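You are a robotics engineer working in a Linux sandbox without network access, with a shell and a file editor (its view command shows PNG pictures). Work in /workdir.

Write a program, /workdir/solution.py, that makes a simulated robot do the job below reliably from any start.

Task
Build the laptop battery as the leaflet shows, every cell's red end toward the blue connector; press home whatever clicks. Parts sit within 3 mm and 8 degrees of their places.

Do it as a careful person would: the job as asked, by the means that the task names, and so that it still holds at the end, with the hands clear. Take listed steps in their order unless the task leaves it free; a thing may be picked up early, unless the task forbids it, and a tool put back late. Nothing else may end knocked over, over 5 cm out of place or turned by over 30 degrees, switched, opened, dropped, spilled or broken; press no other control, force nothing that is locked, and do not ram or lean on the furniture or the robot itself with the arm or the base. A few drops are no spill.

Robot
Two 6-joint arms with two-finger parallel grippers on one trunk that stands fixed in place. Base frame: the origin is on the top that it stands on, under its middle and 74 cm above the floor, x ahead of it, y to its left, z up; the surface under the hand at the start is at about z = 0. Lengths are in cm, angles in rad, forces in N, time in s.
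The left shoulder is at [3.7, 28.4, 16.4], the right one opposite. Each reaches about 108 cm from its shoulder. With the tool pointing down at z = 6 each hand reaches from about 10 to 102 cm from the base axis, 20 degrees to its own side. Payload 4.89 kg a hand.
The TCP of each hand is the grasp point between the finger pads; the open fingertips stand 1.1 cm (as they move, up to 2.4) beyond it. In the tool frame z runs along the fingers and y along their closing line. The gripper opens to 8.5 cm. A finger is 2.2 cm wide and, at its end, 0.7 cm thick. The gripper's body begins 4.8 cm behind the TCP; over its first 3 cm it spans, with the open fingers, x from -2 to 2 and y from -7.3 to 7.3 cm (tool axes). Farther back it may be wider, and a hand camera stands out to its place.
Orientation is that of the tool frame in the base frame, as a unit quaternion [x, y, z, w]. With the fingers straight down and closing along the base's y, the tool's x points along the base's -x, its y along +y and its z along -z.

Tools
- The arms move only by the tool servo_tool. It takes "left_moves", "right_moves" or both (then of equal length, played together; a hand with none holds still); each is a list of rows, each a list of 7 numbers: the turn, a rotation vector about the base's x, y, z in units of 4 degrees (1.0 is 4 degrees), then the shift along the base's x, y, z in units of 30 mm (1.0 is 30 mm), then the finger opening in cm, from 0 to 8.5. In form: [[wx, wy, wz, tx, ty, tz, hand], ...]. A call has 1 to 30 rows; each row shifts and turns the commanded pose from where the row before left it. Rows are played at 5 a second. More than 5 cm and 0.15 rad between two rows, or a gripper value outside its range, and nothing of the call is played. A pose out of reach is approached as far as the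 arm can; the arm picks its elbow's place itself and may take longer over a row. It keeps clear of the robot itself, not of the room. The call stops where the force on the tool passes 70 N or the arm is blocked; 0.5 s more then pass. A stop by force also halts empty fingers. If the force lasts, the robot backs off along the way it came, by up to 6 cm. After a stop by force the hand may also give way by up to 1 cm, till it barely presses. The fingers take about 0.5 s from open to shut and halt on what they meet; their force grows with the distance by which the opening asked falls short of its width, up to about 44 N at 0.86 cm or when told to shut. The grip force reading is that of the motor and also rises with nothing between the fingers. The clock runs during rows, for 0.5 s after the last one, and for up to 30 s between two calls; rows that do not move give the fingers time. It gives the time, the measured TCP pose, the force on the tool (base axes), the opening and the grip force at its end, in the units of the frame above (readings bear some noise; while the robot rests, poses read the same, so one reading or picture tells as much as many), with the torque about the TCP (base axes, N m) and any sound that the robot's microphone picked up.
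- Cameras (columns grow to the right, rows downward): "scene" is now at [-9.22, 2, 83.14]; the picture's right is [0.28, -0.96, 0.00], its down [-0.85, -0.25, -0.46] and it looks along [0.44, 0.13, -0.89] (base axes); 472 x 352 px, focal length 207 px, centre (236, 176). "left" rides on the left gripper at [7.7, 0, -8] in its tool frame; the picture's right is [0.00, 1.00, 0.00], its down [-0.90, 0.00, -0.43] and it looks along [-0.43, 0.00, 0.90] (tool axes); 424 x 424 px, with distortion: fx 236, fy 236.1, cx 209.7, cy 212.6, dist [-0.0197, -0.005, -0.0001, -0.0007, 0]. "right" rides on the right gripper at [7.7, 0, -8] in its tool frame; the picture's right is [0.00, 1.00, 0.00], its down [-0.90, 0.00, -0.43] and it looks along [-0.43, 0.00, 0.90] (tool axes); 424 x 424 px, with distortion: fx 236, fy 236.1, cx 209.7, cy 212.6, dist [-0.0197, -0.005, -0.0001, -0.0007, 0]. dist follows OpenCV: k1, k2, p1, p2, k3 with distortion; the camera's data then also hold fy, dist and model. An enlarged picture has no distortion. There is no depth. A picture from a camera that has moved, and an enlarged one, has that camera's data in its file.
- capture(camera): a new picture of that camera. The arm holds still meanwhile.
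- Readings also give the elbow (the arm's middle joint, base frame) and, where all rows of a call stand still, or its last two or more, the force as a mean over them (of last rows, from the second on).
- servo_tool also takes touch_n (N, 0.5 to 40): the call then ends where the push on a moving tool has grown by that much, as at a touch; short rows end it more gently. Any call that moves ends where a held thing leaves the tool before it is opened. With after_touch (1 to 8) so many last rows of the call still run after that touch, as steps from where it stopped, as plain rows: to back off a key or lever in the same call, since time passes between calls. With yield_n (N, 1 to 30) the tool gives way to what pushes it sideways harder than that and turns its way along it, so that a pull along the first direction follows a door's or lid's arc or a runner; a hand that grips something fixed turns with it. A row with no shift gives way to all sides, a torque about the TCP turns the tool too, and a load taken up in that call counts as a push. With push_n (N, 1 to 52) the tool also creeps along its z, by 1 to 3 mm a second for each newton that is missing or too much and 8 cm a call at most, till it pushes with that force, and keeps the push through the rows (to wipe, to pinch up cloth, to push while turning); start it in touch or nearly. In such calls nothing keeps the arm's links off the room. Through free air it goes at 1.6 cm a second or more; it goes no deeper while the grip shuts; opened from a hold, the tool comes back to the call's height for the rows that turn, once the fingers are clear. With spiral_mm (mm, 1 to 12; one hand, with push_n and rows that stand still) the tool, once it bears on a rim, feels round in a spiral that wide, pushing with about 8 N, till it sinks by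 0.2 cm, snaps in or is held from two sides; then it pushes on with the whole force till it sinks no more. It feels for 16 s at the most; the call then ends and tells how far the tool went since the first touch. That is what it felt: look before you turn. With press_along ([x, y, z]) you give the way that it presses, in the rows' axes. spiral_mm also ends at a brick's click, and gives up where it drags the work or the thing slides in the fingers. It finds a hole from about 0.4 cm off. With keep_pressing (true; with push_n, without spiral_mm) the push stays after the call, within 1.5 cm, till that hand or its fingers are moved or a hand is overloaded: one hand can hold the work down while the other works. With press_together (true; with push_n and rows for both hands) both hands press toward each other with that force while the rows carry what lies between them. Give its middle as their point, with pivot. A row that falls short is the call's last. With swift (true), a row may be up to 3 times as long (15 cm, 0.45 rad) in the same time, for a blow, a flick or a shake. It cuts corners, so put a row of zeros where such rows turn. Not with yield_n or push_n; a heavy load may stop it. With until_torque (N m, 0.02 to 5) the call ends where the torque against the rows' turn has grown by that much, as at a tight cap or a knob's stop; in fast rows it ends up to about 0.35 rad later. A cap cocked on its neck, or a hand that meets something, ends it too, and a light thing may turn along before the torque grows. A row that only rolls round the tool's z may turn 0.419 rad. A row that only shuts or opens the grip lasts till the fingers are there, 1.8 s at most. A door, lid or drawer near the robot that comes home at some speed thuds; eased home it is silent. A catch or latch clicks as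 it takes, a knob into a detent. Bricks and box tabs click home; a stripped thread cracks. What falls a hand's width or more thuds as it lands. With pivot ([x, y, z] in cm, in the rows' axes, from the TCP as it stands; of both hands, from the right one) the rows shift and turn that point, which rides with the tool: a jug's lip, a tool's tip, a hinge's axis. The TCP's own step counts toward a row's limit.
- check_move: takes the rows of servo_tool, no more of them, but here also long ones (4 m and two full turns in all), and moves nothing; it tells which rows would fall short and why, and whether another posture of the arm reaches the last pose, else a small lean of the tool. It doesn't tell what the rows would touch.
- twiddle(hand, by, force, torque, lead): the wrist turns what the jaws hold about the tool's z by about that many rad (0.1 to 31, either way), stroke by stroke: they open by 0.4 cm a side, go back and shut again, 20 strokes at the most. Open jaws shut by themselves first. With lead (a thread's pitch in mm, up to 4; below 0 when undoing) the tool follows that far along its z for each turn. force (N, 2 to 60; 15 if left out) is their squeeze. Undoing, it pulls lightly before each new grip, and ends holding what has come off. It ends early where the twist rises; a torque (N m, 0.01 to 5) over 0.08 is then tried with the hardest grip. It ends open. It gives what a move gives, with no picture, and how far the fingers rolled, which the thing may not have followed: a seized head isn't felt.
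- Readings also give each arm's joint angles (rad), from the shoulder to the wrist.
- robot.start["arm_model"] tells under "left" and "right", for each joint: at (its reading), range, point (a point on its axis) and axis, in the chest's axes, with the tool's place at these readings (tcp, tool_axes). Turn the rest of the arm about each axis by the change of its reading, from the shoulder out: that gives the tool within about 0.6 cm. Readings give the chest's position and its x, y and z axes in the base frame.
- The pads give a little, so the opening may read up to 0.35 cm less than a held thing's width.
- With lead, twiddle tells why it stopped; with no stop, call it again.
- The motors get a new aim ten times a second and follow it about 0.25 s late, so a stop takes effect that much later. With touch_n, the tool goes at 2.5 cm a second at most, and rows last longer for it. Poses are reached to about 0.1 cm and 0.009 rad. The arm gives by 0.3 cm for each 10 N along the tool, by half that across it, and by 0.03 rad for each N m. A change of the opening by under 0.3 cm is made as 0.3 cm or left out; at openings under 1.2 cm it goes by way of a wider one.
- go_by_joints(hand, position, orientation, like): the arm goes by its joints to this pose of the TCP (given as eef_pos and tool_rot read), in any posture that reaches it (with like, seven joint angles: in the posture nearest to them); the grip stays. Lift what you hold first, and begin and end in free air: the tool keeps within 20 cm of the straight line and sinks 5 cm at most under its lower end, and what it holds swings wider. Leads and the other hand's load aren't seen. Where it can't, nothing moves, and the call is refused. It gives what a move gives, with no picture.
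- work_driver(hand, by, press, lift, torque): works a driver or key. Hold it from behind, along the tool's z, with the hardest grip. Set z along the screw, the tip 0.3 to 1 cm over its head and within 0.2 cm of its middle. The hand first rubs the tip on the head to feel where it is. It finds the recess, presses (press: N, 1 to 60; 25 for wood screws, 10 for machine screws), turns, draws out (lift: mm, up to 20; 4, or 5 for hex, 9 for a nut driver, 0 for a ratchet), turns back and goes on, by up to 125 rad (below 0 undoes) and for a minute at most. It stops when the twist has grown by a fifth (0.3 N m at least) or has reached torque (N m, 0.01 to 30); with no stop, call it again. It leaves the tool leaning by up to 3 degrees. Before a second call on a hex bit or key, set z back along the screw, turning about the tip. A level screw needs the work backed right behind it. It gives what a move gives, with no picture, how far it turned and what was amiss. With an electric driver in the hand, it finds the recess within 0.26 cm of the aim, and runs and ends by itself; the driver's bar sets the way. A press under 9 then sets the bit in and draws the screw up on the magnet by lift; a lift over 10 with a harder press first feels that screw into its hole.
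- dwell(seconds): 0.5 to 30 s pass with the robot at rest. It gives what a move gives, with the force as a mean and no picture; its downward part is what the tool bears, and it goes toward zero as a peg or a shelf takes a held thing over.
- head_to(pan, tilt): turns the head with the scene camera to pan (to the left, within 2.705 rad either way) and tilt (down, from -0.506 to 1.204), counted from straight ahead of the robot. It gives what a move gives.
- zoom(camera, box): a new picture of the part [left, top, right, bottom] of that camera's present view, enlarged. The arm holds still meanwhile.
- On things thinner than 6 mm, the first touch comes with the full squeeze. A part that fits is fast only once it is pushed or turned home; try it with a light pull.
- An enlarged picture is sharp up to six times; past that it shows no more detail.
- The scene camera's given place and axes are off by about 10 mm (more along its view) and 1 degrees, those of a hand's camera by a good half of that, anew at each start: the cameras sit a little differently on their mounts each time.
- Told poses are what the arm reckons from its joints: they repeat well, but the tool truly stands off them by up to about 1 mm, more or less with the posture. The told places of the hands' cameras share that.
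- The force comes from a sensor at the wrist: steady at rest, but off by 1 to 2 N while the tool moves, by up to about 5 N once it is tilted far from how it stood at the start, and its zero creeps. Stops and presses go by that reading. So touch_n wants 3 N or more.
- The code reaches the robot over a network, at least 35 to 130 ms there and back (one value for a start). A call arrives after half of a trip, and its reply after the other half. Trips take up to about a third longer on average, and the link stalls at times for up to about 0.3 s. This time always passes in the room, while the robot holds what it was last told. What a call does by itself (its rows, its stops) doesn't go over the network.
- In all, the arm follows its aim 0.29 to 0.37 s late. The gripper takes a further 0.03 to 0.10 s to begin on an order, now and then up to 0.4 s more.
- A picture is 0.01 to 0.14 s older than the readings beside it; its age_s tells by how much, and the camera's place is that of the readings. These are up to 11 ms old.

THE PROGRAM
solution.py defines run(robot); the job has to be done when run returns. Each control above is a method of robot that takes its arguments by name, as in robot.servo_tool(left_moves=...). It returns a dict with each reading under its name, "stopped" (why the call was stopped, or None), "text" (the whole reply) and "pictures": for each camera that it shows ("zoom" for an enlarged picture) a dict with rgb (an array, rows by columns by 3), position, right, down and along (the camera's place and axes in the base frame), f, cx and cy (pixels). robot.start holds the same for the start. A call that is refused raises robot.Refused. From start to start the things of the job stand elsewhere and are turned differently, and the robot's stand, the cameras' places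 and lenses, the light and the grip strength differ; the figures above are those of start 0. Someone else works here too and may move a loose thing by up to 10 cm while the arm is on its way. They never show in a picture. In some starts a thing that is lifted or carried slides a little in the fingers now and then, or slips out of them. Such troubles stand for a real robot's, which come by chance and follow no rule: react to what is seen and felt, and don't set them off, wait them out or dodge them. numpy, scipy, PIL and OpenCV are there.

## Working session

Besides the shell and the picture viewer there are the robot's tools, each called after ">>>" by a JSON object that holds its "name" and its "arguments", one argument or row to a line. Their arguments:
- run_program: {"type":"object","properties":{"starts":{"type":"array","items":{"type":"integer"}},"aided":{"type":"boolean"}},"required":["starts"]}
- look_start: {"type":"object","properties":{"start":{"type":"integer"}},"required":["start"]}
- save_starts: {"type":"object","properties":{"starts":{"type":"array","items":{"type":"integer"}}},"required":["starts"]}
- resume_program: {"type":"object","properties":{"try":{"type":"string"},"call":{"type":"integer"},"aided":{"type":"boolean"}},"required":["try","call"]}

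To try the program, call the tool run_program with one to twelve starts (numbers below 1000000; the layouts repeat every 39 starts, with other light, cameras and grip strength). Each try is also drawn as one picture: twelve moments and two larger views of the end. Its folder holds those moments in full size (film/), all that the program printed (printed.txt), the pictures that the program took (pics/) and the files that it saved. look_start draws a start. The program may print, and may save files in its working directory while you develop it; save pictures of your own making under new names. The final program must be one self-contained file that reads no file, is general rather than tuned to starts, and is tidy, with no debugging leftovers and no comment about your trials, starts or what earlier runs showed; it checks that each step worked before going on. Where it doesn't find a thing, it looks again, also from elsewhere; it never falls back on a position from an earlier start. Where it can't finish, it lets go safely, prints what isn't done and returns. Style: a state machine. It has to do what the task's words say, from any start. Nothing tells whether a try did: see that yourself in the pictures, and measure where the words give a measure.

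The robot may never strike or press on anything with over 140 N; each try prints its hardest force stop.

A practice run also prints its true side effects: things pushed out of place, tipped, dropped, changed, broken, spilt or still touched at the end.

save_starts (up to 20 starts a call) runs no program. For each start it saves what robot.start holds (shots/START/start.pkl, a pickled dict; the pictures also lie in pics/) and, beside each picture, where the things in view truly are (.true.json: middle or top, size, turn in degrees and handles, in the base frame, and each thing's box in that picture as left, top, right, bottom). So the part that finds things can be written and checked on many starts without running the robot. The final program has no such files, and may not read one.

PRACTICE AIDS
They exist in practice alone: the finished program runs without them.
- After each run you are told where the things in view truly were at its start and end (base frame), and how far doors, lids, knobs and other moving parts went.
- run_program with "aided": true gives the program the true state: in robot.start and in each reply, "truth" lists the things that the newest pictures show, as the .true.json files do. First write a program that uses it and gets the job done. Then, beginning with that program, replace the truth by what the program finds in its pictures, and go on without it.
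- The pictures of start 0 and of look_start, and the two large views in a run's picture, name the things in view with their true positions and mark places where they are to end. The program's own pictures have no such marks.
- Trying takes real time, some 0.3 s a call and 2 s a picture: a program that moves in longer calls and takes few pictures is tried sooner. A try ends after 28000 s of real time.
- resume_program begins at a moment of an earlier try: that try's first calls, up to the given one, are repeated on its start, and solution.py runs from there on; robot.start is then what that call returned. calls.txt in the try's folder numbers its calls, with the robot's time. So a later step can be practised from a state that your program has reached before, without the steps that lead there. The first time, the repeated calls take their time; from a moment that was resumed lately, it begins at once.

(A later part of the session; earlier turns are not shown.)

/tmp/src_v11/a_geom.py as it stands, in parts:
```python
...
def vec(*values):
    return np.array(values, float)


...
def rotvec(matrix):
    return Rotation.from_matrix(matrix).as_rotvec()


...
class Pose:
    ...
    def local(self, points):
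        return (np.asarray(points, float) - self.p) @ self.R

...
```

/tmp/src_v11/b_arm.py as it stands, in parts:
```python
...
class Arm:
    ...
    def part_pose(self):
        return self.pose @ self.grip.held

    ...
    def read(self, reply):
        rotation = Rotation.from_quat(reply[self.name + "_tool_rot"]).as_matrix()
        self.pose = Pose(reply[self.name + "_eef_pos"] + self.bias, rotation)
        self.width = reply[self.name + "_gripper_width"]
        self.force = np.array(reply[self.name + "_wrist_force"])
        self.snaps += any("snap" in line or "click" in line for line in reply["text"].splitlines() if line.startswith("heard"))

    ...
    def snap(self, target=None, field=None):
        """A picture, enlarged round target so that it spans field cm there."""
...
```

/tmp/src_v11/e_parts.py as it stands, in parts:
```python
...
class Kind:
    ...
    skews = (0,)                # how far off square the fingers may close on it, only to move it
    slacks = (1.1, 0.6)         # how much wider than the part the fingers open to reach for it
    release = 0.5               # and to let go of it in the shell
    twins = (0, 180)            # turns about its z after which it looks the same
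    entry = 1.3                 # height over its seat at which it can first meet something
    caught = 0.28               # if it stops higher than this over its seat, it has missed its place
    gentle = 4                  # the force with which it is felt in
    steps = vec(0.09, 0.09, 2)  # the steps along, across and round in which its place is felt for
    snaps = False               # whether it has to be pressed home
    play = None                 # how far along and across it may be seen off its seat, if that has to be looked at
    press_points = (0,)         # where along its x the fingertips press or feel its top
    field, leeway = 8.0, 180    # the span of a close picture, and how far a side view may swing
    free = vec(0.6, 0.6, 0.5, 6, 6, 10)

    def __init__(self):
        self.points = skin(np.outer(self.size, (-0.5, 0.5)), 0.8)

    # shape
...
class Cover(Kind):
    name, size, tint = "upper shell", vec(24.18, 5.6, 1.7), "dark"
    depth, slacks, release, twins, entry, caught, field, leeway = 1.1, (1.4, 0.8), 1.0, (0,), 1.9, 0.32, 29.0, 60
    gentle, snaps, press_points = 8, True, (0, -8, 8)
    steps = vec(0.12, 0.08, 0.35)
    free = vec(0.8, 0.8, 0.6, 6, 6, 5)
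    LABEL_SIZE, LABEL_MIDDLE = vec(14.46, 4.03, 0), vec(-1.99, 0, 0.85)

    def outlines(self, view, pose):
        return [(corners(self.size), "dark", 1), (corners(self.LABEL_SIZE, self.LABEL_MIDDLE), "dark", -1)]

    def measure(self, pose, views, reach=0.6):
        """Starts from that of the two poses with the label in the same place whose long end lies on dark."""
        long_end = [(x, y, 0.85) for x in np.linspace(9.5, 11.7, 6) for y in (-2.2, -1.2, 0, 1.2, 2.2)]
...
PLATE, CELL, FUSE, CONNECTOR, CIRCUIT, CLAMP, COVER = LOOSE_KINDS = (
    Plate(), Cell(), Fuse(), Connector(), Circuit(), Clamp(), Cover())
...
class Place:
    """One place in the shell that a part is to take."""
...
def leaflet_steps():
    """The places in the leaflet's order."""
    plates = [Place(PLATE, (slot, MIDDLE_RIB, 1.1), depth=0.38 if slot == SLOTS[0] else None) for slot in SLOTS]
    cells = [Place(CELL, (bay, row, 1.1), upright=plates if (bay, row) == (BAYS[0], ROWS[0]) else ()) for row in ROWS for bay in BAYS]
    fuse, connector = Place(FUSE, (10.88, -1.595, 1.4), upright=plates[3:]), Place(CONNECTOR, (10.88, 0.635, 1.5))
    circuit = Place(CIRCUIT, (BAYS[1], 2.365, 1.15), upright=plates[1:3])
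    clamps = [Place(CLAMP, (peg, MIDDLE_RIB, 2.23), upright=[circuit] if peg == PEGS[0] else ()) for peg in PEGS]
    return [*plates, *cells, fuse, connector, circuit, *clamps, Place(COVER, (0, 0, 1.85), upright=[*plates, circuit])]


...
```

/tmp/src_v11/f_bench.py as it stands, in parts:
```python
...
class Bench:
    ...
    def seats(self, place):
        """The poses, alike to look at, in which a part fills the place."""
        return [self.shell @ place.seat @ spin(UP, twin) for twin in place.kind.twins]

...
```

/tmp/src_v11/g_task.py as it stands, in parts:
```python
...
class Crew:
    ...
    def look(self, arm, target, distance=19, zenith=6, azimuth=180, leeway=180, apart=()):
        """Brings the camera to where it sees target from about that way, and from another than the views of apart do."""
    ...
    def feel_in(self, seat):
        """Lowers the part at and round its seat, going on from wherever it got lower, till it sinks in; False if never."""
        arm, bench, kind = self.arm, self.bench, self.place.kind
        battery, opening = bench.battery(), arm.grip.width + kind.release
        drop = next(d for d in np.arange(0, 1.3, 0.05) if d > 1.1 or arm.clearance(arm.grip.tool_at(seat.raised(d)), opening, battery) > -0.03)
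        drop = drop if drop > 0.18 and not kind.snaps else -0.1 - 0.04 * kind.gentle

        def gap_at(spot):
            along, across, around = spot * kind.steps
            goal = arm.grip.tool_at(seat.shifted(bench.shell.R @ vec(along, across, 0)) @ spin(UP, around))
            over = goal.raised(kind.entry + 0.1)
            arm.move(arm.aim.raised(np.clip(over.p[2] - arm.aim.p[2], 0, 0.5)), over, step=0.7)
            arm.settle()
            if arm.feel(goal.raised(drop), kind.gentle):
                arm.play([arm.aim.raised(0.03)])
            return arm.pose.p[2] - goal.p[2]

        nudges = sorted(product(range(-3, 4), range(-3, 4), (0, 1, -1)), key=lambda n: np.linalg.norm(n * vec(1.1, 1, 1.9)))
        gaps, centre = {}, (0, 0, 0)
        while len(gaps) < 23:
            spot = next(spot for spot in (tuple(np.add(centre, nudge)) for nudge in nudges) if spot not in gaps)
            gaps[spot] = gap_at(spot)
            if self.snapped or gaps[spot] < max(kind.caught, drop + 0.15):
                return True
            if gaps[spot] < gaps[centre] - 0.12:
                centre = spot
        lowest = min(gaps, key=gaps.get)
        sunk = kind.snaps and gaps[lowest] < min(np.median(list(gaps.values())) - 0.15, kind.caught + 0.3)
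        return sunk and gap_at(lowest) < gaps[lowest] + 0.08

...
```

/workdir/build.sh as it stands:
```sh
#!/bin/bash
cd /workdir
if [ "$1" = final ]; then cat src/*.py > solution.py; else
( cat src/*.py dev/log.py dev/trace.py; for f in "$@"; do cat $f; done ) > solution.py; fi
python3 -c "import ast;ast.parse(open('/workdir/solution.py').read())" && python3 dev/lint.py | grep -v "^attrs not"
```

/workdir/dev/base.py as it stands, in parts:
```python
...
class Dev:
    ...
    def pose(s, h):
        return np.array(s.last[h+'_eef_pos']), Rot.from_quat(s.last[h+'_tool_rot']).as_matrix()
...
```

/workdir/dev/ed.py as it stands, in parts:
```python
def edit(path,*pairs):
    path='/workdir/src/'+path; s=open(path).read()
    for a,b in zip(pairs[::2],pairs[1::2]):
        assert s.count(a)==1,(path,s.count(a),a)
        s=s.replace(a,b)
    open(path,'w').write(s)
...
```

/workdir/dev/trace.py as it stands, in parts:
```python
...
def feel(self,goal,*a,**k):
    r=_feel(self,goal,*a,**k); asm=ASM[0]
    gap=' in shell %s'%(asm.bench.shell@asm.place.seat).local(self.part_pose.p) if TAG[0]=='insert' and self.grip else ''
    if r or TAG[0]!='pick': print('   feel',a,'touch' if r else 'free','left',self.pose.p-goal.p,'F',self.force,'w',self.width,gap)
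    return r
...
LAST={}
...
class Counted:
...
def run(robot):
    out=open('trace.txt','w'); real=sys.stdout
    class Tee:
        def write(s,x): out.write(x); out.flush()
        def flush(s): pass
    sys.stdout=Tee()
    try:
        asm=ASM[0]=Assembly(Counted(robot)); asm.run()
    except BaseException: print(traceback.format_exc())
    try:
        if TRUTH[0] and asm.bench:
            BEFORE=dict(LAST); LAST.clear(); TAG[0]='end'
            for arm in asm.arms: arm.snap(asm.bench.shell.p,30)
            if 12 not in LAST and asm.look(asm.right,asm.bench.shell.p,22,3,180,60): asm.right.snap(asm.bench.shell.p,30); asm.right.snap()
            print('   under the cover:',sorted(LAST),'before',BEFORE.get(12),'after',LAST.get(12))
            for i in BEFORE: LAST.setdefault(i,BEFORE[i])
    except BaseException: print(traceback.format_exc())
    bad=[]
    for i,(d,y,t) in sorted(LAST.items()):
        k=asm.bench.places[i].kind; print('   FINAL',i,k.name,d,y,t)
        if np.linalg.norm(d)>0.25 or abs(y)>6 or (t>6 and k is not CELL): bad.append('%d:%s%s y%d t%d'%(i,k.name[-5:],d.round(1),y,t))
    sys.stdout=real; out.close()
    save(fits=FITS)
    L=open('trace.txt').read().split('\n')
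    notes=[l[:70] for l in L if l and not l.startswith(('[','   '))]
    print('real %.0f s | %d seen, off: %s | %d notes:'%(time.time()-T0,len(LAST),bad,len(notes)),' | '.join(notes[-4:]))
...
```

```bash
cd /workdir && cat > /tmp/cs2.py <<'EOF'
import re,glob,numpy as np
F=[];A=[]
for run in sorted(glob.glob('/workdir/runs/0[345][0-9]_*')):
    try: L=open(run+'/trace.txt').read()
    except: continue
    i=L.find('upper shell [0. 0.]')
    if i<0 or '[survey]' not in L: continue
    f=re.findall(r'feel \(8,\) \w+ left .*? in shell \[(.*?)\]',L[i:])
    f=[[float(x) for x in s.split()] for s in f]
    if f and f[0][2]<1.3: F.append(f[0]); A+=f[:2]
F=np.array(F);A=np.array(A); print(len(F),F.mean(0),F.std(0),(F[:,2]<0.3).mean())
for name,k in(('u',0),('v',1)):
    for lo in np.arange(-0.135,0.12,0.03):
        m=(F[:,k]>=lo)&(F[:,k]<lo+0.03); n=(A[:,k]>=lo)&(A[:,k]<lo+0.03)
        print(name,'%.2f'%(lo+0.015),'first %d/%d'%((F[m,2]<0.3).sum(),m.sum()),'first two %d/%d'%((A[n,2]<0.3).sum(),n.sum()))
EOF
python3 /tmp/cs2.py; sed -n '/upper shell \[0. 0.\]/,$p' runs/058_start247/trace.txt | cut -c1-170 | head -70
```

```text
98 [-0.0377551   0.01989796  0.56938776] [0.04568148 0.0369361  0.39470427] 0.42857142857142855
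u -0.12 first 0/4 first two 0/5
u -0.09 first 3/15 first two 3/18
u -0.06 first 14/23 first two 16/36
u -0.03 first 10/25 first two 17/38
u -0.00 first 11/17 first two 18/35
u 0.03 first 4/7 first two 7/13
u 0.06 first 0/5 first two 1/7
u 0.09 first 0/0 first two 0/0
u 0.12 first 0/0 first two 0/0
v -0.12 first 1/1 first two 2/3
v -0.09 first 0/0 first two 1/7
v -0.06 first 0/2 first two 6/12
v -0.03 first 5/10 first two 11/24
v -0.00 first 19/31 first two 24/48
v 0.03 first 12/33 first two 13/39
v 0.06 first 5/15 first two 5/15
v 0.09 first 0/4 first two 0/4
v 0.12 first 0/2 first two 0/2
[examine] t=1265 call=983 upper shell [0. 0.]
   recognise per shell v[178, 179] #671 sup 0.87 [39.52 10.51  1.9 ] y-89.9 t0.0 R2[ 0. -0.  1.] 
   take_in v178 {}
   plan right fit cost 0.0 open 7.00 roll 45 z[-0. -0. -1.] 1.2s
[pick] t=1268 call=990 
   #672 per shell v[180] sup 0.85 [39.55 10.51  1.89] y-90.0 t0.0 d[ 0.03 -0.   -0.  ] w[-0.  -0.  -0.1] 
   take w 5.60 (5.60) F [-1.9 -1.9  3.1]
[insert] t=1282 call=997 
   #698 per shell v[181] sup 0.91 [29.83 10.56  5.99] y-89.8 t0.3 d[-0.01 -0.01  0.03] w[-0.   0.3 -0.2] T[29.8, 10.5, 5.9] y-90 t0
   #699 per shell v[181] sup 0.92 [29.83 10.57  5.97] y-89.8 t0.2 d[-0.02 -0.01  0.05] w[-0.   0.3 -0.2] T[29.8, 10.5, 5.9] y-90 t0
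   HOLD per shell truth-expected (tool axes) [0.08 0.06 0.12] tilt 0; taken [ 0.03  0.04 -0.  ]
   feel (5,) free left [0.08 0.09 0.02] F [-0.7  0.1 -1.4] w 5.6  in shell [-0.09  0.08  2.02]
   feel (8,) touch left [0.03 0.03 1.41] F [-0.2 -0.3  0.8] w 5.6  in shell [-0.04  0.03  0.99]
   feel (8,) touch left [0.03 0.05 1.53] F [-1.   0.3  0. ] w 5.6  in shell [-0.06 -0.05  1.11]
   feel (8,) touch left [ 0.03 -0.    1.4 ] F [-0.4  1.  -0.1] w 5.6  in shell [-0.01  0.09  0.98]
   feel (8,) touch left [0.09 0.01 1.2 ] F [-0.6 -0.6  0.2] w 5.6  in shell [-0.16  0.08  0.78]
   feel (8,) touch left [0.13 0.03 1.48] F [-0.5 -0.2  0.1] w 5.6  in shell [-0.15  0.05  1.06]
   feel (8,) touch left [0.03 0.01 1.41] F [-0.3 -0.7  0.7] w 5.6  in shell [-0.13  0.11  0.99]
   feel (8,) touch left [0.01 0.   0.72] F [-0.5  0.2  0.3] w 5.6  in shell [-0.22  0.01  0.3 ]
   feel (8,) touch left [ 0.01 -0.02  0.72] F [-0.1  1.   0.5] w 5.6  in shell [-0.2  -0.07  0.3 ]
[press] t=1365 call=1056 
   feel (5,) touch left [ 0.01 -0.    0.97] F [-0.7  0.5 -0.3] w 0.0 
      pushing F [-2.6 -2.8 27.1] pose [29.81 10.61  6.27] aim [29.74 10.49  5.13]
      pushing F [-0.8 -3.2 31.3] pose [29.8  10.61  6.27] aim [29.69 10.43  4.88]
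      pushing F [-2.  -1.1 35.6] pose [29.8  10.6   6.27] aim [29.67 10.37  4.63]
      pushing F [-3.3 -2.4 43. ] pose [29.8  10.61  6.26] aim [29.63 10.35  4.38]
      pushing F [-1.4 -2.6 47. ] pose [29.8  10.61  6.26] aim [29.57 10.3   4.13]
      pushing F [-2.4 -0.7 51.3] pose [29.8  10.6   6.26] aim [29.54 10.25  3.98]
   push snaps 0 F [-0.1  0.2  0.1] dz -0.01
   feel (5,) touch left [0.01 0.03 0.95] F [0.  0.4 0.1] w 0.0 
   feel (5,) touch left [ 0.03 -0.01  0.82] F [ 0.4  0.7 -0.6] w 0.0 
      pushing F [-2.3 -2.5 29.3] pose [29.85 18.6   6.07] aim [29.78 18.5   4.73]
      pushing F [-0.5 -2.9 33.4] pose [29.85 18.6   6.07] aim [29.74 18.45  4.48]
      pushing F [-2.  -1.4 39.7] pose [29.86 18.61  6.06] aim [29.73 18.39  4.23]
      pushing F [-0.2 -1.8 43.8] pose [29.86 18.61  6.05] aim [29.69 18.36  3.98]
      pushing F [-1.2  0.  47.6] pose [29.86 18.6   6.05] aim [29.68 18.33  3.74]
      pushing F [-1.7 -0.8 51.9] pose [29.87 18.61  6.05] aim [29.66 18.33  3.6 ]
   push snaps 0 F [0.6 0.3 0.8] dz 0.00
   feel (5,) touch left [-0.    0.03  0.83] F [ 0.   1.2 -0.8] w 0.0 
   feel (5,) touch left [-0.04 -0.01  1.11] F [-0.4  0.2  0. ] w 0.0 
      pushing F [-1.2 -1.5 28.9] pose [29.8   2.52  6.46] aim [29.62  2.48  5.27]
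      pushing F [-2.3 -2.7 34.1] pose [29.8   2.53  6.46] aim [29.6   2.45  5.02]
      pushing F [-1.2 -3.4 40.9] pose [29.79  2.53  6.45] aim [29.55  2.4   4.77]
      pushing F [-2.6 -1.3 45.7] pose [29.79  2.53  6.45] aim [29.53  2.33  4.52]
      pushing F [-0.3 -1.5 50.2] pose [29.78  2.53  6.45] aim [29.48  2.3   4.33]
   push snaps 0 F [-0.3  0.1  0.2] dz 0.00
   feel (5,) touch left [-0.02 -0.03  1.07] F [ 0.5 -0.1 -0.6] w 0.0 
   heights [0.25 0.13 0.37] snapped False
[check] t=1431 call=1107 
The upper shell is not home.
[examine] t=1431 call=1107 upper shell [0. 0.]
   recognise per shell v[182, 183] #756 sup 0.71 [29.8  10.85  3.13] y-90.3 t1.0 R2[ 0.02 -0.01  1.  ] T[29.8, 10.9, 3.1] y-90 t1
   take_in v182 {}
   plan right move cost 9.0 open 7.00 roll 37 z[-0.01 -0.02 -1.  ] 1.1s
[pick] t=1437 call=1114 
   #757 per shell v[184] sup 0.91 [29.8  10.88  3.13] y-90.3 t1.0 d[ 0.01  0.03 -0.  ] w[-0. -0. -0.] T[29.8, 10.9, 3.1] y-90 t1
   take w 5.63 (5.60) F [-0.2  1.  -1.5]
[set_aside] t=1450 call=1121 
   spots 14 failures 0
   take_in v185 {}
   feel (4,) touch left [0.11 0.02 0.9 ] F [-0.2  1.9 -1.3] w 5.6 
[inspect_plate] t=1462 call=1129 
   shell v186 [29.89 10.56  1.05] y-89.86 d[0.   0.07] [29.9, 10.6, 2.2]
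   standing act plate v[188] #792 sup 0.73 [29.61 21.8   2.15] y-90.2 t2.7 R2[ 0.05 -0.    1.  ] T[29.6, 21.8, 2.1] y-90 t0
[inspect_plate] t=1470 call=1140 
   standing act plate v[189] #801 sup 0.80 [29.63 14.87  2.15] y-91.1 t3.8 R2[ 0.07 -0.    1.  ] T[29.6, 14.9, 2.1] y-91 t0
[inspect_plate] t=1472 call=1143 
   standing act plate v[190] #810 sup 0.83 [29.67  8.1   2.18] y-90.0 t1.7 R2[-0.03 -0.    1.  ] T[29.6, 8.1, 2.1] y-90 t0
[inspect_plate] t=1474 call=1146 
   standing act plate v[191] #819 sup 0.82 [29.67  1.21  2.15] y-90.4 t1.0 R2[ 0.02 -0.    1.  ] T[29.6, 1.2, 2.1] y-91 t0
```

```bash
cd /workdir && cat > /tmp/e2.py <<'EOF'
exec(open('/workdir/dev/ed.py').read())
edit('e_parts.py',
'''    snaps = False               # whether it has to be pressed home
''','''    lead = 0.12                 # where it gets lower by this much, it is taken to be nearer its place
    snaps = False               # whether it has to be pressed home
''',
'''1.1, (1.4, 0.8), 1.0, (0,), 1.9, 0.32, 29.0, 60''','''1.1, (1.4, 0.8), 1.0, (0,), 1.9, 0.25, 29.0, 60''',
'''    steps = vec(0.12, 0.08, 0.35)
''','''    steps, lead = vec(0.07, 0.05, 0.25), 0.6
''',
'''    return [*plates, *cells, fuse, connector, circuit, *clamps, Place(COVER, (0, 0, 1.85), upright=[*plates, circuit])]
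''','''    cover = Place(COVER, (0.02, -0.035, 1.85), upright=[*plates, circuit])  # a shade aside, to pass the plates' near ends
    return [*plates, *cells, fuse, connector, circuit, *clamps, cover]
''')
edit('g_task.py','if gaps[spot] < gaps[centre] - 0.12:','if gaps[spot] < gaps[centre] - kind.lead:')
s=open('/workdir/dev/trace.py').read()
a="""            if 12 not in LAST and asm.look(asm.right,asm.bench.shell.p,22,3,180,60): asm.right.snap(asm.bench.shell.p,30); asm.right.snap()
"""
b="""            for i in (12,0,1,2,3):
                p=asm.bench.seats(asm.bench.places[i])[0].p
                for zen,az in ((3,180),(30,180),(35,90),(35,270),(20,0),(50,180)):
                    if i not in LAST and asm.look(asm.right,p,19,zen,az,30):
                        for field in (5,14,40):
                            if i not in LAST: asm.right.snap(p,field)
"""
assert s.count(a)==1; s=s.replace(a,b)
a="""    gap=' in shell %s'%(asm.bench.shell@asm.place.seat).local(self.part_pose.p) if TAG[0]=='insert' and self.grip else ''"""
b="""    gap=' in shell %s turn %s'%((asm.bench.shell@asm.place.seat).local(self.part_pose.p),np.degrees(rotvec(self.pose.R@goal.R.T))) if TAG[0]=='insert' and self.grip else ''"""
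assert s.count(a)==1; s=s.replace(a,b)
open('/workdir/dev/trace.py','w').write(s)
EOF
grep -c "kind.lead" src/g_task.py || python3 /tmp/e2.py; ./build.sh; grep -n "lead" src/*.py
```

```text
0
unused globals []
attrs never used []
lines 2605 longest 145
src/b_arm.py:217:        """Lists of stops that may lead to goal, the plainest first; room tells how free a pose is."""
src/e_parts.py:88:    lead = 0.12                 # where it gets lower by this much, it is taken to be nearer its place
src/e_parts.py:585:    steps, lead = vec(0.07, 0.05, 0.25), 0.6
src/g_task.py:384:            if gaps[spot] < gaps[centre] - kind.lead:
```

>>> {"name": "run_program", "arguments": {
  "starts": [248,249,250,251,252,253,254,255,256,257,258,259],
  "aided": true
}}

```text
start 248: the program ran to its end; ended at 1238 s after 949 calls; force stops 0; side effects: none; picture: runs/059_start248/film.png
truly, at the start (base frame, cm): contact plate middle [28.3, 3.0, 1.9], turned -90.0 degrees; contact plate middle [28.3, -0.8, 1.9], turned -90.0 degrees; contact plate middle [28.3, -4.6, 1.9], turned -90.0 degrees; contact plate middle [28.3, -8.4, 1.9], turned -90.0 degrees; green battery cell middle [33.3, 52.2, 1.9], turned 14.0 degrees; green battery cell middle [46.4, 42.8, 1.9], turned 108.0 degrees; green battery cell middle [33.2, 38.7, 1.9], turned -90.0 degrees; green battery cell middle [42.5, 63.9, 0.9], turned -178.0 degrees; green battery cell middle [38.6, 38.7, 1.9], turned -90.0 degrees; protection board middle [26.8, 20.5, 2.0], turned -90.0 degrees; cell clamp middle [36.5, 2.5, 2.0], turned -82.0 degrees; cell clamp middle [36.5, -2.7, 2.0], turned -100.0 degrees; cell clamp middle [36.5, -7.9, 2.0], turned -86.0 degrees; connector block middle [44.4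, 2.6, 1.6], turned 37.0 degrees; thermal fuse middle [48.2, -6.7, 1.4], turned 103.0 degrees; upper battery shell middle [44.5, 20.5, 1.8], turned -90.0 degrees
truly, at the end (base frame, cm): contact plate middle [34.6, 11.1, 2.1], turned -90.0 degrees; green battery cell middle [33.6, 28.5, 2.1], turned -90.0 degrees; green battery cell middle [35.8, 14.6, 2.1], turned -90.0 degrees; green battery cell middle [35.7, 28.4, 2.1], turned -90.0 degrees; green battery cell middle [33.5, 14.5, 2.1], turned -90.0 degrees; green battery cell middle [35.8, 21.5, 2.1], turned -90.0 degrees; connector block middle [35.5, 9.7, 2.5], turned -90.0 degrees; upper battery shell middle [34.9, 20.6, 2.8], turned -90.0 degrees
real 1251 s | 16 seen, off: [] | 1 notes: The battery is built.

start 249: the program ran to its end; ended at 1405 s after 1119 calls; force stops 0; side effects: none; picture: runs/059_start249/film.png
truly, at the start (base frame, cm): green battery cell middle [48.4, 45.2, 1.9], turned -80.0 degrees; green battery cell middle [33.5, 33.3, 1.9], turned -147.0 degrees; green battery cell middle [41.1, 46.4, 2.1], turned -162.0 degrees; green battery cell middle [46.4, 31.1, 1.9], turned 4.0 degrees; cell clamp middle [36.5, -2.5, 2.0], turned -82.0 degrees; cell clamp middle [36.5, -7.7, 2.0], turned -100.0 degrees; cell clamp middle [36.5, -12.9, 2.0], turned -86.0 degrees; connector block middle [41.5, -6.4, 1.6], turned 38.0 degrees; thermal fuse middle [53.4, -11.0, 0.4], turned -35.0 degrees; upper battery shell middle [44.5, 15.5, 1.8], turned -90.0 degrees; battery leaflet middle [61.3, 15.5, 13.3], turned -90.0 degrees; lower battery shell middle [34.8, 15.5, 2.2], turned -90.0 degrees; grey job board middle [35.3, 15.5, 1.0], turned -90.0 degrees
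truly, at the end (base frame, cm): green battery cell middle [33.5, 16.5, 2.1], turned -91.0 degrees; green battery cell middle [35.6, 23.3, 2.1], turned -90.0 degrees; green battery cell middle [33.5, 23.3, 2.1], turned -90.0 degrees; green battery cell middle [35.7, 16.4, 2.1], turned -90.0 degrees; upper battery shell middle [34.8, 15.5, 2.8], turned -90.0 degrees; lower battery shell middle [34.8, 15.5, 2.2], turned -90.0 degrees; grey job board middle [35.3, 15.5, 1.0], turned -90.0 degrees; battery leaflet middle [61.3, 15.5, 13.3], turned -90.0 degrees
real 1412 s | 17 seen, off: [] | 1 notes: The battery is built.

start 250: the program ran to its end; ended at 1412 s after 1139 calls; force stops 0; side effects: none; picture: runs/059_start250/film.png
truly, at the start (base frame, cm): green battery cell middle [51.9, 28.5, 0.9], turned -91.0 degrees; connector block middle [45.7, -6.4, 1.6], turned 107.0 degrees; thermal fuse middle [45.8, -20.8, 1.4], turned -131.0 degrees; upper battery shell middle [44.5, 10.5, 1.8], turned -90.0 degrees; battery leaflet middle [62.4, 9.9, 13.3], turned -91.0 degrees
truly, at the end (base frame, cm): green battery cell middle [35.8, 4.6, 2.1], turned -90.0 degrees; upper battery shell middle [34.9, 10.6, 2.8], turned -90.0 degrees; lower battery shell middle [34.9, 10.6, 2.2], turned -90.0 degrees; grey job board middle [35.3, 10.5, 1.0], turned -90.0 degrees; battery leaflet middle [62.4, 9.9, 13.3], turned -91.0 degrees
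real 1397 s | 17 seen, off: [] | 3 notes: pick: the cell seems to have moved | insert: the protection board is held off its middle | The battery is built.

start 251: the program ran to its end; ended at 1355 s after 1111 calls; force stops 0; side effects: none; picture: runs/059_start251/film.png
truly, at the start (base frame, cm): green battery cell middle [42.9, 32.1, 1.9], turned -1.0 degrees; green battery cell middle [40.7, 26.4, 1.9], turned 132.0 degrees; connector block middle [44.8, 7.1, 1.1], turned 1.0 degrees; thermal fuse middle [49.7, -23.5, 0.4], turned 98.0 degrees; upper battery shell middle [39.5, 5.5, 1.8], turned -90.0 degrees; battery leaflet middle [57.3, 2.0, 13.3], turned -90.0 degrees; lower battery shell middle [29.8, 5.5, 2.2], turned -90.0 degrees; grey job board middle [30.3, 5.5, 1.0], turned -90.0 degrees
truly, at the end (base frame, cm): green battery cell middle [28.4, 13.3, 2.1], turned -90.0 degrees; green battery cell middle [30.6, 6.5, 2.1], turned -90.0 degrees; connector block middle [30.4, -5.3, 2.5], turned -90.0 degrees; upper battery shell middle [29.8, 5.5, 2.8], turned -90.0 degrees; lower battery shell middle [29.8, 5.5, 2.2], turned -90.0 degrees; grey job board middle [30.3, 5.5, 1.0], turned -90.0 degrees; battery leaflet middle [57.3, 2.0, 13.3], turned -90.0 degrees
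real 1357 s | 17 seen, off: ['3:plate[ 0.1 -0.1  0. ] y0 t8'] | 1 notes: The battery is built.

start 252: the program ran to its end; ended at 1360 s after 1134 calls; force stops 0; side effects: none; picture: runs/059_start252/film.png
truly, at the start (base frame, cm): green battery cell middle [43.7, 34.3, 1.9], turned -127.0 degrees; green battery cell middle [41.8, 44.8, 1.9], turned -100.0 degrees; cell clamp middle [36.5, -7.5, 2.0], turned -82.0 degrees; cell clamp middle [36.5, -12.7, 2.0], turned -100.0 degrees; cell clamp middle [36.5, -17.9, 2.0], turned -86.0 degrees; connector block middle [43.2, -7.4, 1.6], turned 107.0 degrees; thermal fuse middle [47.3, -24.6, 0.4], turned 56.0 degrees; upper battery shell middle [44.5, 10.5, 1.8], turned -90.0 degrees; battery leaflet middle [62.8, 7.6, 13.3], turned -88.0 degrees; lower battery shell middle [34.8, 10.5, 2.2], turned -90.0 degrees; grey job board middle [35.3, 10.5, 1.0], turned -90.0 degrees
truly, at the end (base frame, cm): green battery cell middle [35.8, 4.6, 2.1], turned -90.0 degrees; green battery cell middle [33.6, 4.6, 2.1], turned -90.0 degrees; upper battery shell middle [34.9, 10.6, 2.8], turned -90.0 degrees; lower battery shell middle [34.9, 10.6, 2.2], turned -90.0 degrees; grey job board middle [35.3, 10.5, 1.0], turned -90.0 degrees; battery leaflet middle [62.8, 7.6, 13.3], turned -88.0 degrees
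real 1387 s | 17 seen, off: [] | 3 notes: The thermal fuse is not where it was expected. | The cell clamp is not where it was expected. | The battery is built.

start 253: the program ran to its end; ended at 1333 s after 1087 calls; force stops 0; side effects: none; picture: runs/059_start253/film.png
truly, at the start (base frame, cm): green battery cell middle [48.6, 28.4, 0.9], turned -138.0 degrees; green battery cell middle [33.2, 37.7, 1.9], turned -77.0 degrees; green battery cell middle [37.6, 23.7, 1.9], turned 167.0 degrees; connector block middle [35.6, -12.1, 1.6], turned 96.0 degrees; thermal fuse middle [40.4, -24.3, 1.4], turned -3.0 degrees; upper battery shell middle [39.5, 5.5, 1.8], turned -90.0 degrees; battery leaflet middle [56.1, -1.2, 13.3], turned -90.0 degrees; lower battery shell middle [29.8, 5.5, 2.2], turned -90.0 degrees; grey job board middle [30.3, 5.5, 1.0], turned -90.0 degrees
truly, at the end (base frame, cm): green battery cell middle [28.5, 13.4, 2.1], turned -89.0 degrees; green battery cell middle [28.5, 6.4, 2.1], turned -90.0 degrees; green battery cell middle [30.7, 6.5, 2.1], turned -90.0 degrees; upper battery shell middle [29.8, 5.6, 2.8], turned -90.0 degrees; lower battery shell middle [29.8, 5.6, 2.2], turned -90.0 degrees; grey job board middle [30.3, 5.5, 1.0], turned -90.0 degrees; battery leaflet middle [56.1, -1.2, 13.3], turned -90.0 degrees
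real 1331 s | 17 seen, off: [] | 3 notes: pick: the thermal fuse seems to have moved | The thermal fuse is not where it was expected. | The battery is built.

start 254: the program ran to its end; ended at 1305 s after 1033 calls; force stops 0; side effects: none; picture: runs/059_start254/film.png
truly, at the start (base frame, cm): green battery cell middle [19.4, 29.3, 1.9], turned 169.0 degrees; green battery cell middle [17.2, -2.8, 1.9], turned -67.0 degrees; green battery cell middle [23.2, 36.7, 2.0], turned -119.0 degrees; green battery cell middle [40.0, 25.6, 1.9], turned -113.0 degrees; green battery cell middle [27.0, 20.2, 1.9], turned 177.0 degrees; green battery cell middle [33.6, 23.7, 1.9], turned -90.0 degrees; protection board middle [21.8, 5.5, 2.0], turned -90.0 degrees; thermal fuse middle [42.6, -32.8, 0.4], turned -28.0 degrees; upper battery shell middle [39.5, 5.5, 1.8], turned -90.0 degrees; battery leaflet middle [56.8, 7.0, 13.3], turned -87.0 degrees; lower battery shell middle [29.8, 5.5, 2.2], turned -90.0 degrees; grey job board middle [30.3, 5.5, 1.0], turned -90.0 degrees
truly, at the end (base frame, cm): green battery cell middle [28.5, 13.4, 2.1], turned -90.0 degrees; upper battery shell middle [29.9, 5.6, 2.8], turned -90.0 degrees; lower battery shell middle [29.9, 5.6, 2.2], turned -90.0 degrees; grey job board middle [30.3, 5.5, 1.0], turned -90.0 degrees; battery leaflet middle [56.8, 7.0, 13.3], turned -87.0 degrees
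real 1308 s | 17 seen, off: [] | 3 notes: The connector is not where it was expected. | The cell clamp is not where it was expected. | The battery is built.

start 255: the program ran to its end; ended at 1340 s after 1093 calls; force stops 0; side effects: none; picture: runs/059_start255/film.png
truly, at the start (base frame, cm): green battery cell middle [20.6, 38.4, 1.9], turned 143.0 degrees; green battery cell middle [16.1, -2.4, 1.7], turned 24.0 degrees; green battery cell middle [17.4, 25.2, 1.9], turned 138.0 degrees; green battery cell middle [28.2, 23.7, 1.9], turned -90.0 degrees; green battery cell middle [41.0, 35.2, 1.9], turned -42.0 degrees; green battery cell middle [33.6, 23.7, 1.9], turned -90.0 degrees; protection board middle [21.8, 5.5, 2.0], turned -90.0 degrees; cell clamp middle [31.5, -12.5, 2.0], turned -82.0 degrees; connector block middle [43.4, -10.1, 1.6], turned 20.0 degrees; thermal fuse middle [45.6, -15.8, 0.4], turned -9.0 degrees; upper battery shell middle [39.5, 5.5, 1.8], turned -90.0 degrees; battery leaflet middle [56.3, 5.5, 13.3], turned -90.0 degrees; lower battery shell middle [29.8, 5.5, 2.2], turned -90.0 degrees; grey job board middle [30.3, 5.5, 1.0], turned -90.0 degrees
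truly, at the end (base frame, cm): green battery cell middle [28.5, 6.4, 2.1], turned -90.0 degrees; green battery cell middle [30.7, -0.4, 2.1], turned -90.0 degrees; connector block middle [30.4, -5.3, 2.5], turned -90.0 degrees; upper battery shell middle [29.8, 5.6, 2.8], turned -90.0 degrees; lower battery shell middle [29.8, 5.6, 2.2], turned -90.0 degrees; grey job board middle [30.3, 5.5, 1.0], turned -90.0 degrees; battery leaflet middle [56.3, 5.5, 13.3], turned -90.0 degrees
real 1347 s | 17 seen, off: [] | 4 notes: pick: the thermal fuse seems to have moved | The thermal fuse is not where it was expected. | The cell clamp is not where it was expected. | The battery is built.

start 256: the program ran to its end; ended at 1110 s after 1044 calls; force stops 0; side effects: pack cell2 on the floor; picture: runs/059_start256/film.png
truly, at the start (base frame, cm): green battery cell middle [18.5, 37.3, 1.9], turned -122.0 degrees; green battery cell middle [8.9, -2.2, 0.9], turned -114.0 degrees; green battery cell middle [17.6, 29.4, 1.9], turned 83.0 degrees; green battery cell middle [31.8, 21.9, 1.9], turned 39.0 degrees; green battery cell middle [36.8, 35.4, 1.9], turned 140.0 degrees; green battery cell middle [40.5, 25.0, 1.9], turned -62.0 degrees; protection board middle [21.8, 5.5, 2.0], turned -90.0 degrees; cell clamp middle [31.5, -12.5, 2.0], turned -82.0 degrees; cell clamp middle [31.5, -17.7, 2.0], turned -100.0 degrees; cell clamp middle [31.5, -22.9, 2.0], turned -86.0 degrees; connector block middle [33.1, -9.3, 1.6], turned 103.0 degrees; thermal fuse middle [50.4, -20.0, 0.4], turned -82.0 degrees; upper battery shell middle [39.5, 5.5, 1.8], turned -90.0 degrees; battery leaflet middle [56.0, 4.6, 13.3], turned -89.0 degrees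; lower battery shell middle [29.8, 5.5, 2.2], turned -90.0 degrees; grey job board middle [30.3, 5.5, 1.0], turned -90.0 degrees
truly, at the end (base frame, cm): contact plate middle [29.5, 16.7, 2.1], turned -90.0 degrees; contact plate middle [29.6, 9.9, 2.1], turned -90.0 degrees; contact plate middle [29.5, 2.9, 2.1], turned -90.0 degrees; contact plate middle [29.6, -3.8, 2.1], turned -90.0 degrees; green battery cell middle [0.7, -6.3, 0.9], turned -143.0 degrees; green battery cell middle [-16.8, 32.1, -73.1], turned -42.0 degrees; green battery cell middle [31.9, 21.9, 1.9], turned 42.0 degrees; green battery cell middle [37.3, 35.9, 1.9], turned 140.0 degrees; green battery cell middle [41.5, 25.5, 1.9], turned -61.0 degrees; protection board middle [21.8, 5.5, 2.0], turned -90.0 degrees; cell clamp middle [31.5, -12.5, 2.0], turned -82.0 degrees; cell clamp middle [31.5, -17.7, 2.0], turned -100.0 degrees; cell clamp middle [31.5, -22.9, 2.0], turned -86.0 degrees; connector block middle [33.1, -9.3, 1.6], turned 20.0 degrees; thermal fuse middle [50.4, -20.0, 0.4], turned -82.0 degrees; upper battery shell middle [39.5, 5.5, 1.8], turned -90.0 degrees
real 1012 s | 4 seen, off: [] | 24 notes: The cell is not where it was expected. | pick: the fingers missed the cell | The cell at (-7.7, 0.8) cm from the shell's middle could not be put in | Not done: cell at (-7.7, 0.8) cm from the shell's middle; cell at (-0.

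start 257: the program ran to its end; ended at 1609 s after 1369 calls; force stops 0; side effects: none; picture: runs/059_start257/film.png
truly, at the start (base frame, cm): green battery cell middle [44.2, 36.2, 1.9], turned -109.0 degrees; green battery cell middle [44.2, 26.2, 1.9], turned -131.0 degrees; green battery cell middle [51.3, 34.8, 0.9], turned 93.0 degrees; green battery cell middle [38.6, 28.7, 1.9], turned -90.0 degrees; cell clamp middle [36.5, -7.5, 2.0], turned -82.0 degrees; cell clamp middle [36.5, -12.7, 2.0], turned -100.0 degrees; cell clamp middle [36.5, -17.9, 2.0], turned -86.0 degrees; connector block middle [49.5, -10.6, 1.2], turned -3.0 degrees; thermal fuse middle [48.4, -21.6, 1.4], turned -20.0 degrees; upper battery shell middle [44.6, 8.9, 1.8], turned 79.0 degrees; battery leaflet middle [62.5, 11.7, 13.3], turned -89.0 degrees; lower battery shell middle [34.8, 10.5, 2.2], turned -90.0 degrees; grey job board middle [35.3, 10.5, 1.0], turned -90.0 degrees; orange cloth middle [33.8, -48.1, 1.7], its own corners [[31.4, -44.2, 0.1], [26.1, -51.9, 0.3], [36.8, -56.6, 0.1], [44.6, -39.0, 0.1]], 29% lying open
truly, at the end (base frame, cm): green battery cell middle [33.5, 18.2, 2.1], turned -90.0 degrees; green battery cell middle [35.7, 18.3, 2.1], turned -90.0 degrees; green battery cell middle [33.4, 11.4, 2.1], turned -90.0 degrees; green battery cell middle [35.7, 11.4, 2.1], turned -90.0 degrees; connector block middle [35.4, -0.4, 2.5], turned -90.0 degrees; upper battery shell middle [34.8, 10.5, 2.8], turned -90.0 degrees; lower battery shell middle [34.8, 10.5, 2.2], turned -90.0 degrees; grey job board middle [35.3, 10.5, 1.0], turned -90.0 degrees; battery leaflet middle [62.5, 11.7, 13.3], turned -89.0 degrees
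real 1635 s | 17 seen, off: [] | 8 notes: The cell is not where it was expected. | The protection board is not where it was expected. | The cell clamp is not where it was expected. | The battery is built.

start 258: the program ran to its end; ended at 1584 s after 1191 calls; force stops 0; side effects: none; picture: runs/059_start258/film.png
truly, at the start (base frame, cm): green battery cell middle [43.8, 39.9, 1.8], turned -83.0 degrees; green battery cell middle [42.3, 20.4, 1.9], turned 11.0 degrees; cell clamp middle [36.5, -12.5, 2.0], turned -82.0 degrees; cell clamp middle [36.5, -17.7, 2.0], turned -100.0 degrees; cell clamp middle [36.5, -22.9, 2.0], turned -86.0 degrees; connector block middle [47.5, -13.1, 1.6], turned 30.0 degrees; thermal fuse middle [57.4, -28.1, 0.4], turned 78.0 degrees; upper battery shell middle [44.5, 5.5, 1.8], turned -90.0 degrees; battery leaflet middle [61.4, -2.2, 13.3], turned -87.0 degrees; lower battery shell middle [34.8, 5.5, 2.2], turned -90.0 degrees; grey job board middle [35.3, 5.5, 1.0], turned -90.0 degrees
truly, at the end (base frame, cm): green battery cell middle [33.6, -0.3, 2.1], turned -90.0 degrees; green battery cell middle [35.8, 6.4, 2.1], turned -89.0 degrees; upper battery shell middle [34.9, 5.6, 2.8], turned -90.0 degrees; lower battery shell middle [34.9, 5.6, 2.2], turned -90.0 degrees; grey job board middle [35.3, 5.5, 1.0], turned -90.0 degrees; battery leaflet middle [61.4, -2.2, 13.3], turned -87.0 degrees
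real 1658 s | 17 seen, off: ['13:clamp[-0.   0.1 -0. ] y-7 t0'] | 6 notes: insert: the part slipped out of the fingers | insert: the part slipped out of the fingers | pick: the part slipped out of the fingers | The battery is built.

start 259: the program ran to its end; ended at 1327 s after 1110 calls; force stops 0; side effects: none; picture: runs/059_start259/film.png
truly, at the start (base frame, cm): contact plate middle [28.3, -10.8, 1.9], turned -90.0 degrees; contact plate middle [28.3, -14.6, 1.9], turned -90.0 degrees; contact plate middle [28.3, -18.4, 1.9], turned -90.0 degrees; green battery cell middle [33.2, 28.7, 1.9], turned -90.0 degrees; green battery cell middle [43.6, 38.5, 1.9], turned 111.0 degrees; green battery cell middle [44.5, 27.2, 1.9], turned -68.0 degrees; cell clamp middle [36.5, -7.5, 2.0], turned -82.0 degrees; cell clamp middle [36.5, -12.7, 2.0], turned -100.0 degrees; cell clamp middle [36.5, -17.9, 2.0], turned -86.0 degrees; connector block middle [40.4, -4.0, 1.6], turned 47.0 degrees; thermal fuse middle [42.6, -31.4, 0.4], turned -30.0 degrees; upper battery shell middle [44.5, 10.5, 1.8], turned -90.0 degrees; battery leaflet middle [62.7, 11.2, 13.3], turned -90.0 degrees; lower battery shell middle [34.8, 10.5, 2.2], turned -90.0 degrees; grey job board middle [35.3, 10.5, 1.0], turned -90.0 degrees; orange cloth middle [33.8, -48.1, 1.7], its own corners [[31.4, -44.2, 0.1], [26.1, -51.9, 0.3], [36.8, -56.6, 0.1], [44.6, -39.0, 0.1]], 29% lying open
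truly, at the end (base frame, cm): green battery cell middle [35.7, 4.6, 2.1], turned -90.0 degrees; green battery cell middle [35.6, 11.4, 2.1], turned -90.0 degrees; upper battery shell middle [34.8, 10.6, 2.8], turned -90.0 degrees; lower battery shell middle [34.8, 10.6, 2.2], turned -90.0 degrees; grey job board middle [35.3, 10.5, 1.0], turned -90.0 degrees; battery leaflet middle [62.7, 11.2, 13.3], turned -90.0 degrees
real 1306 s | 17 seen, off: [] | 2 notes: insert: the part slipped out of the fingers | The battery is built.
```

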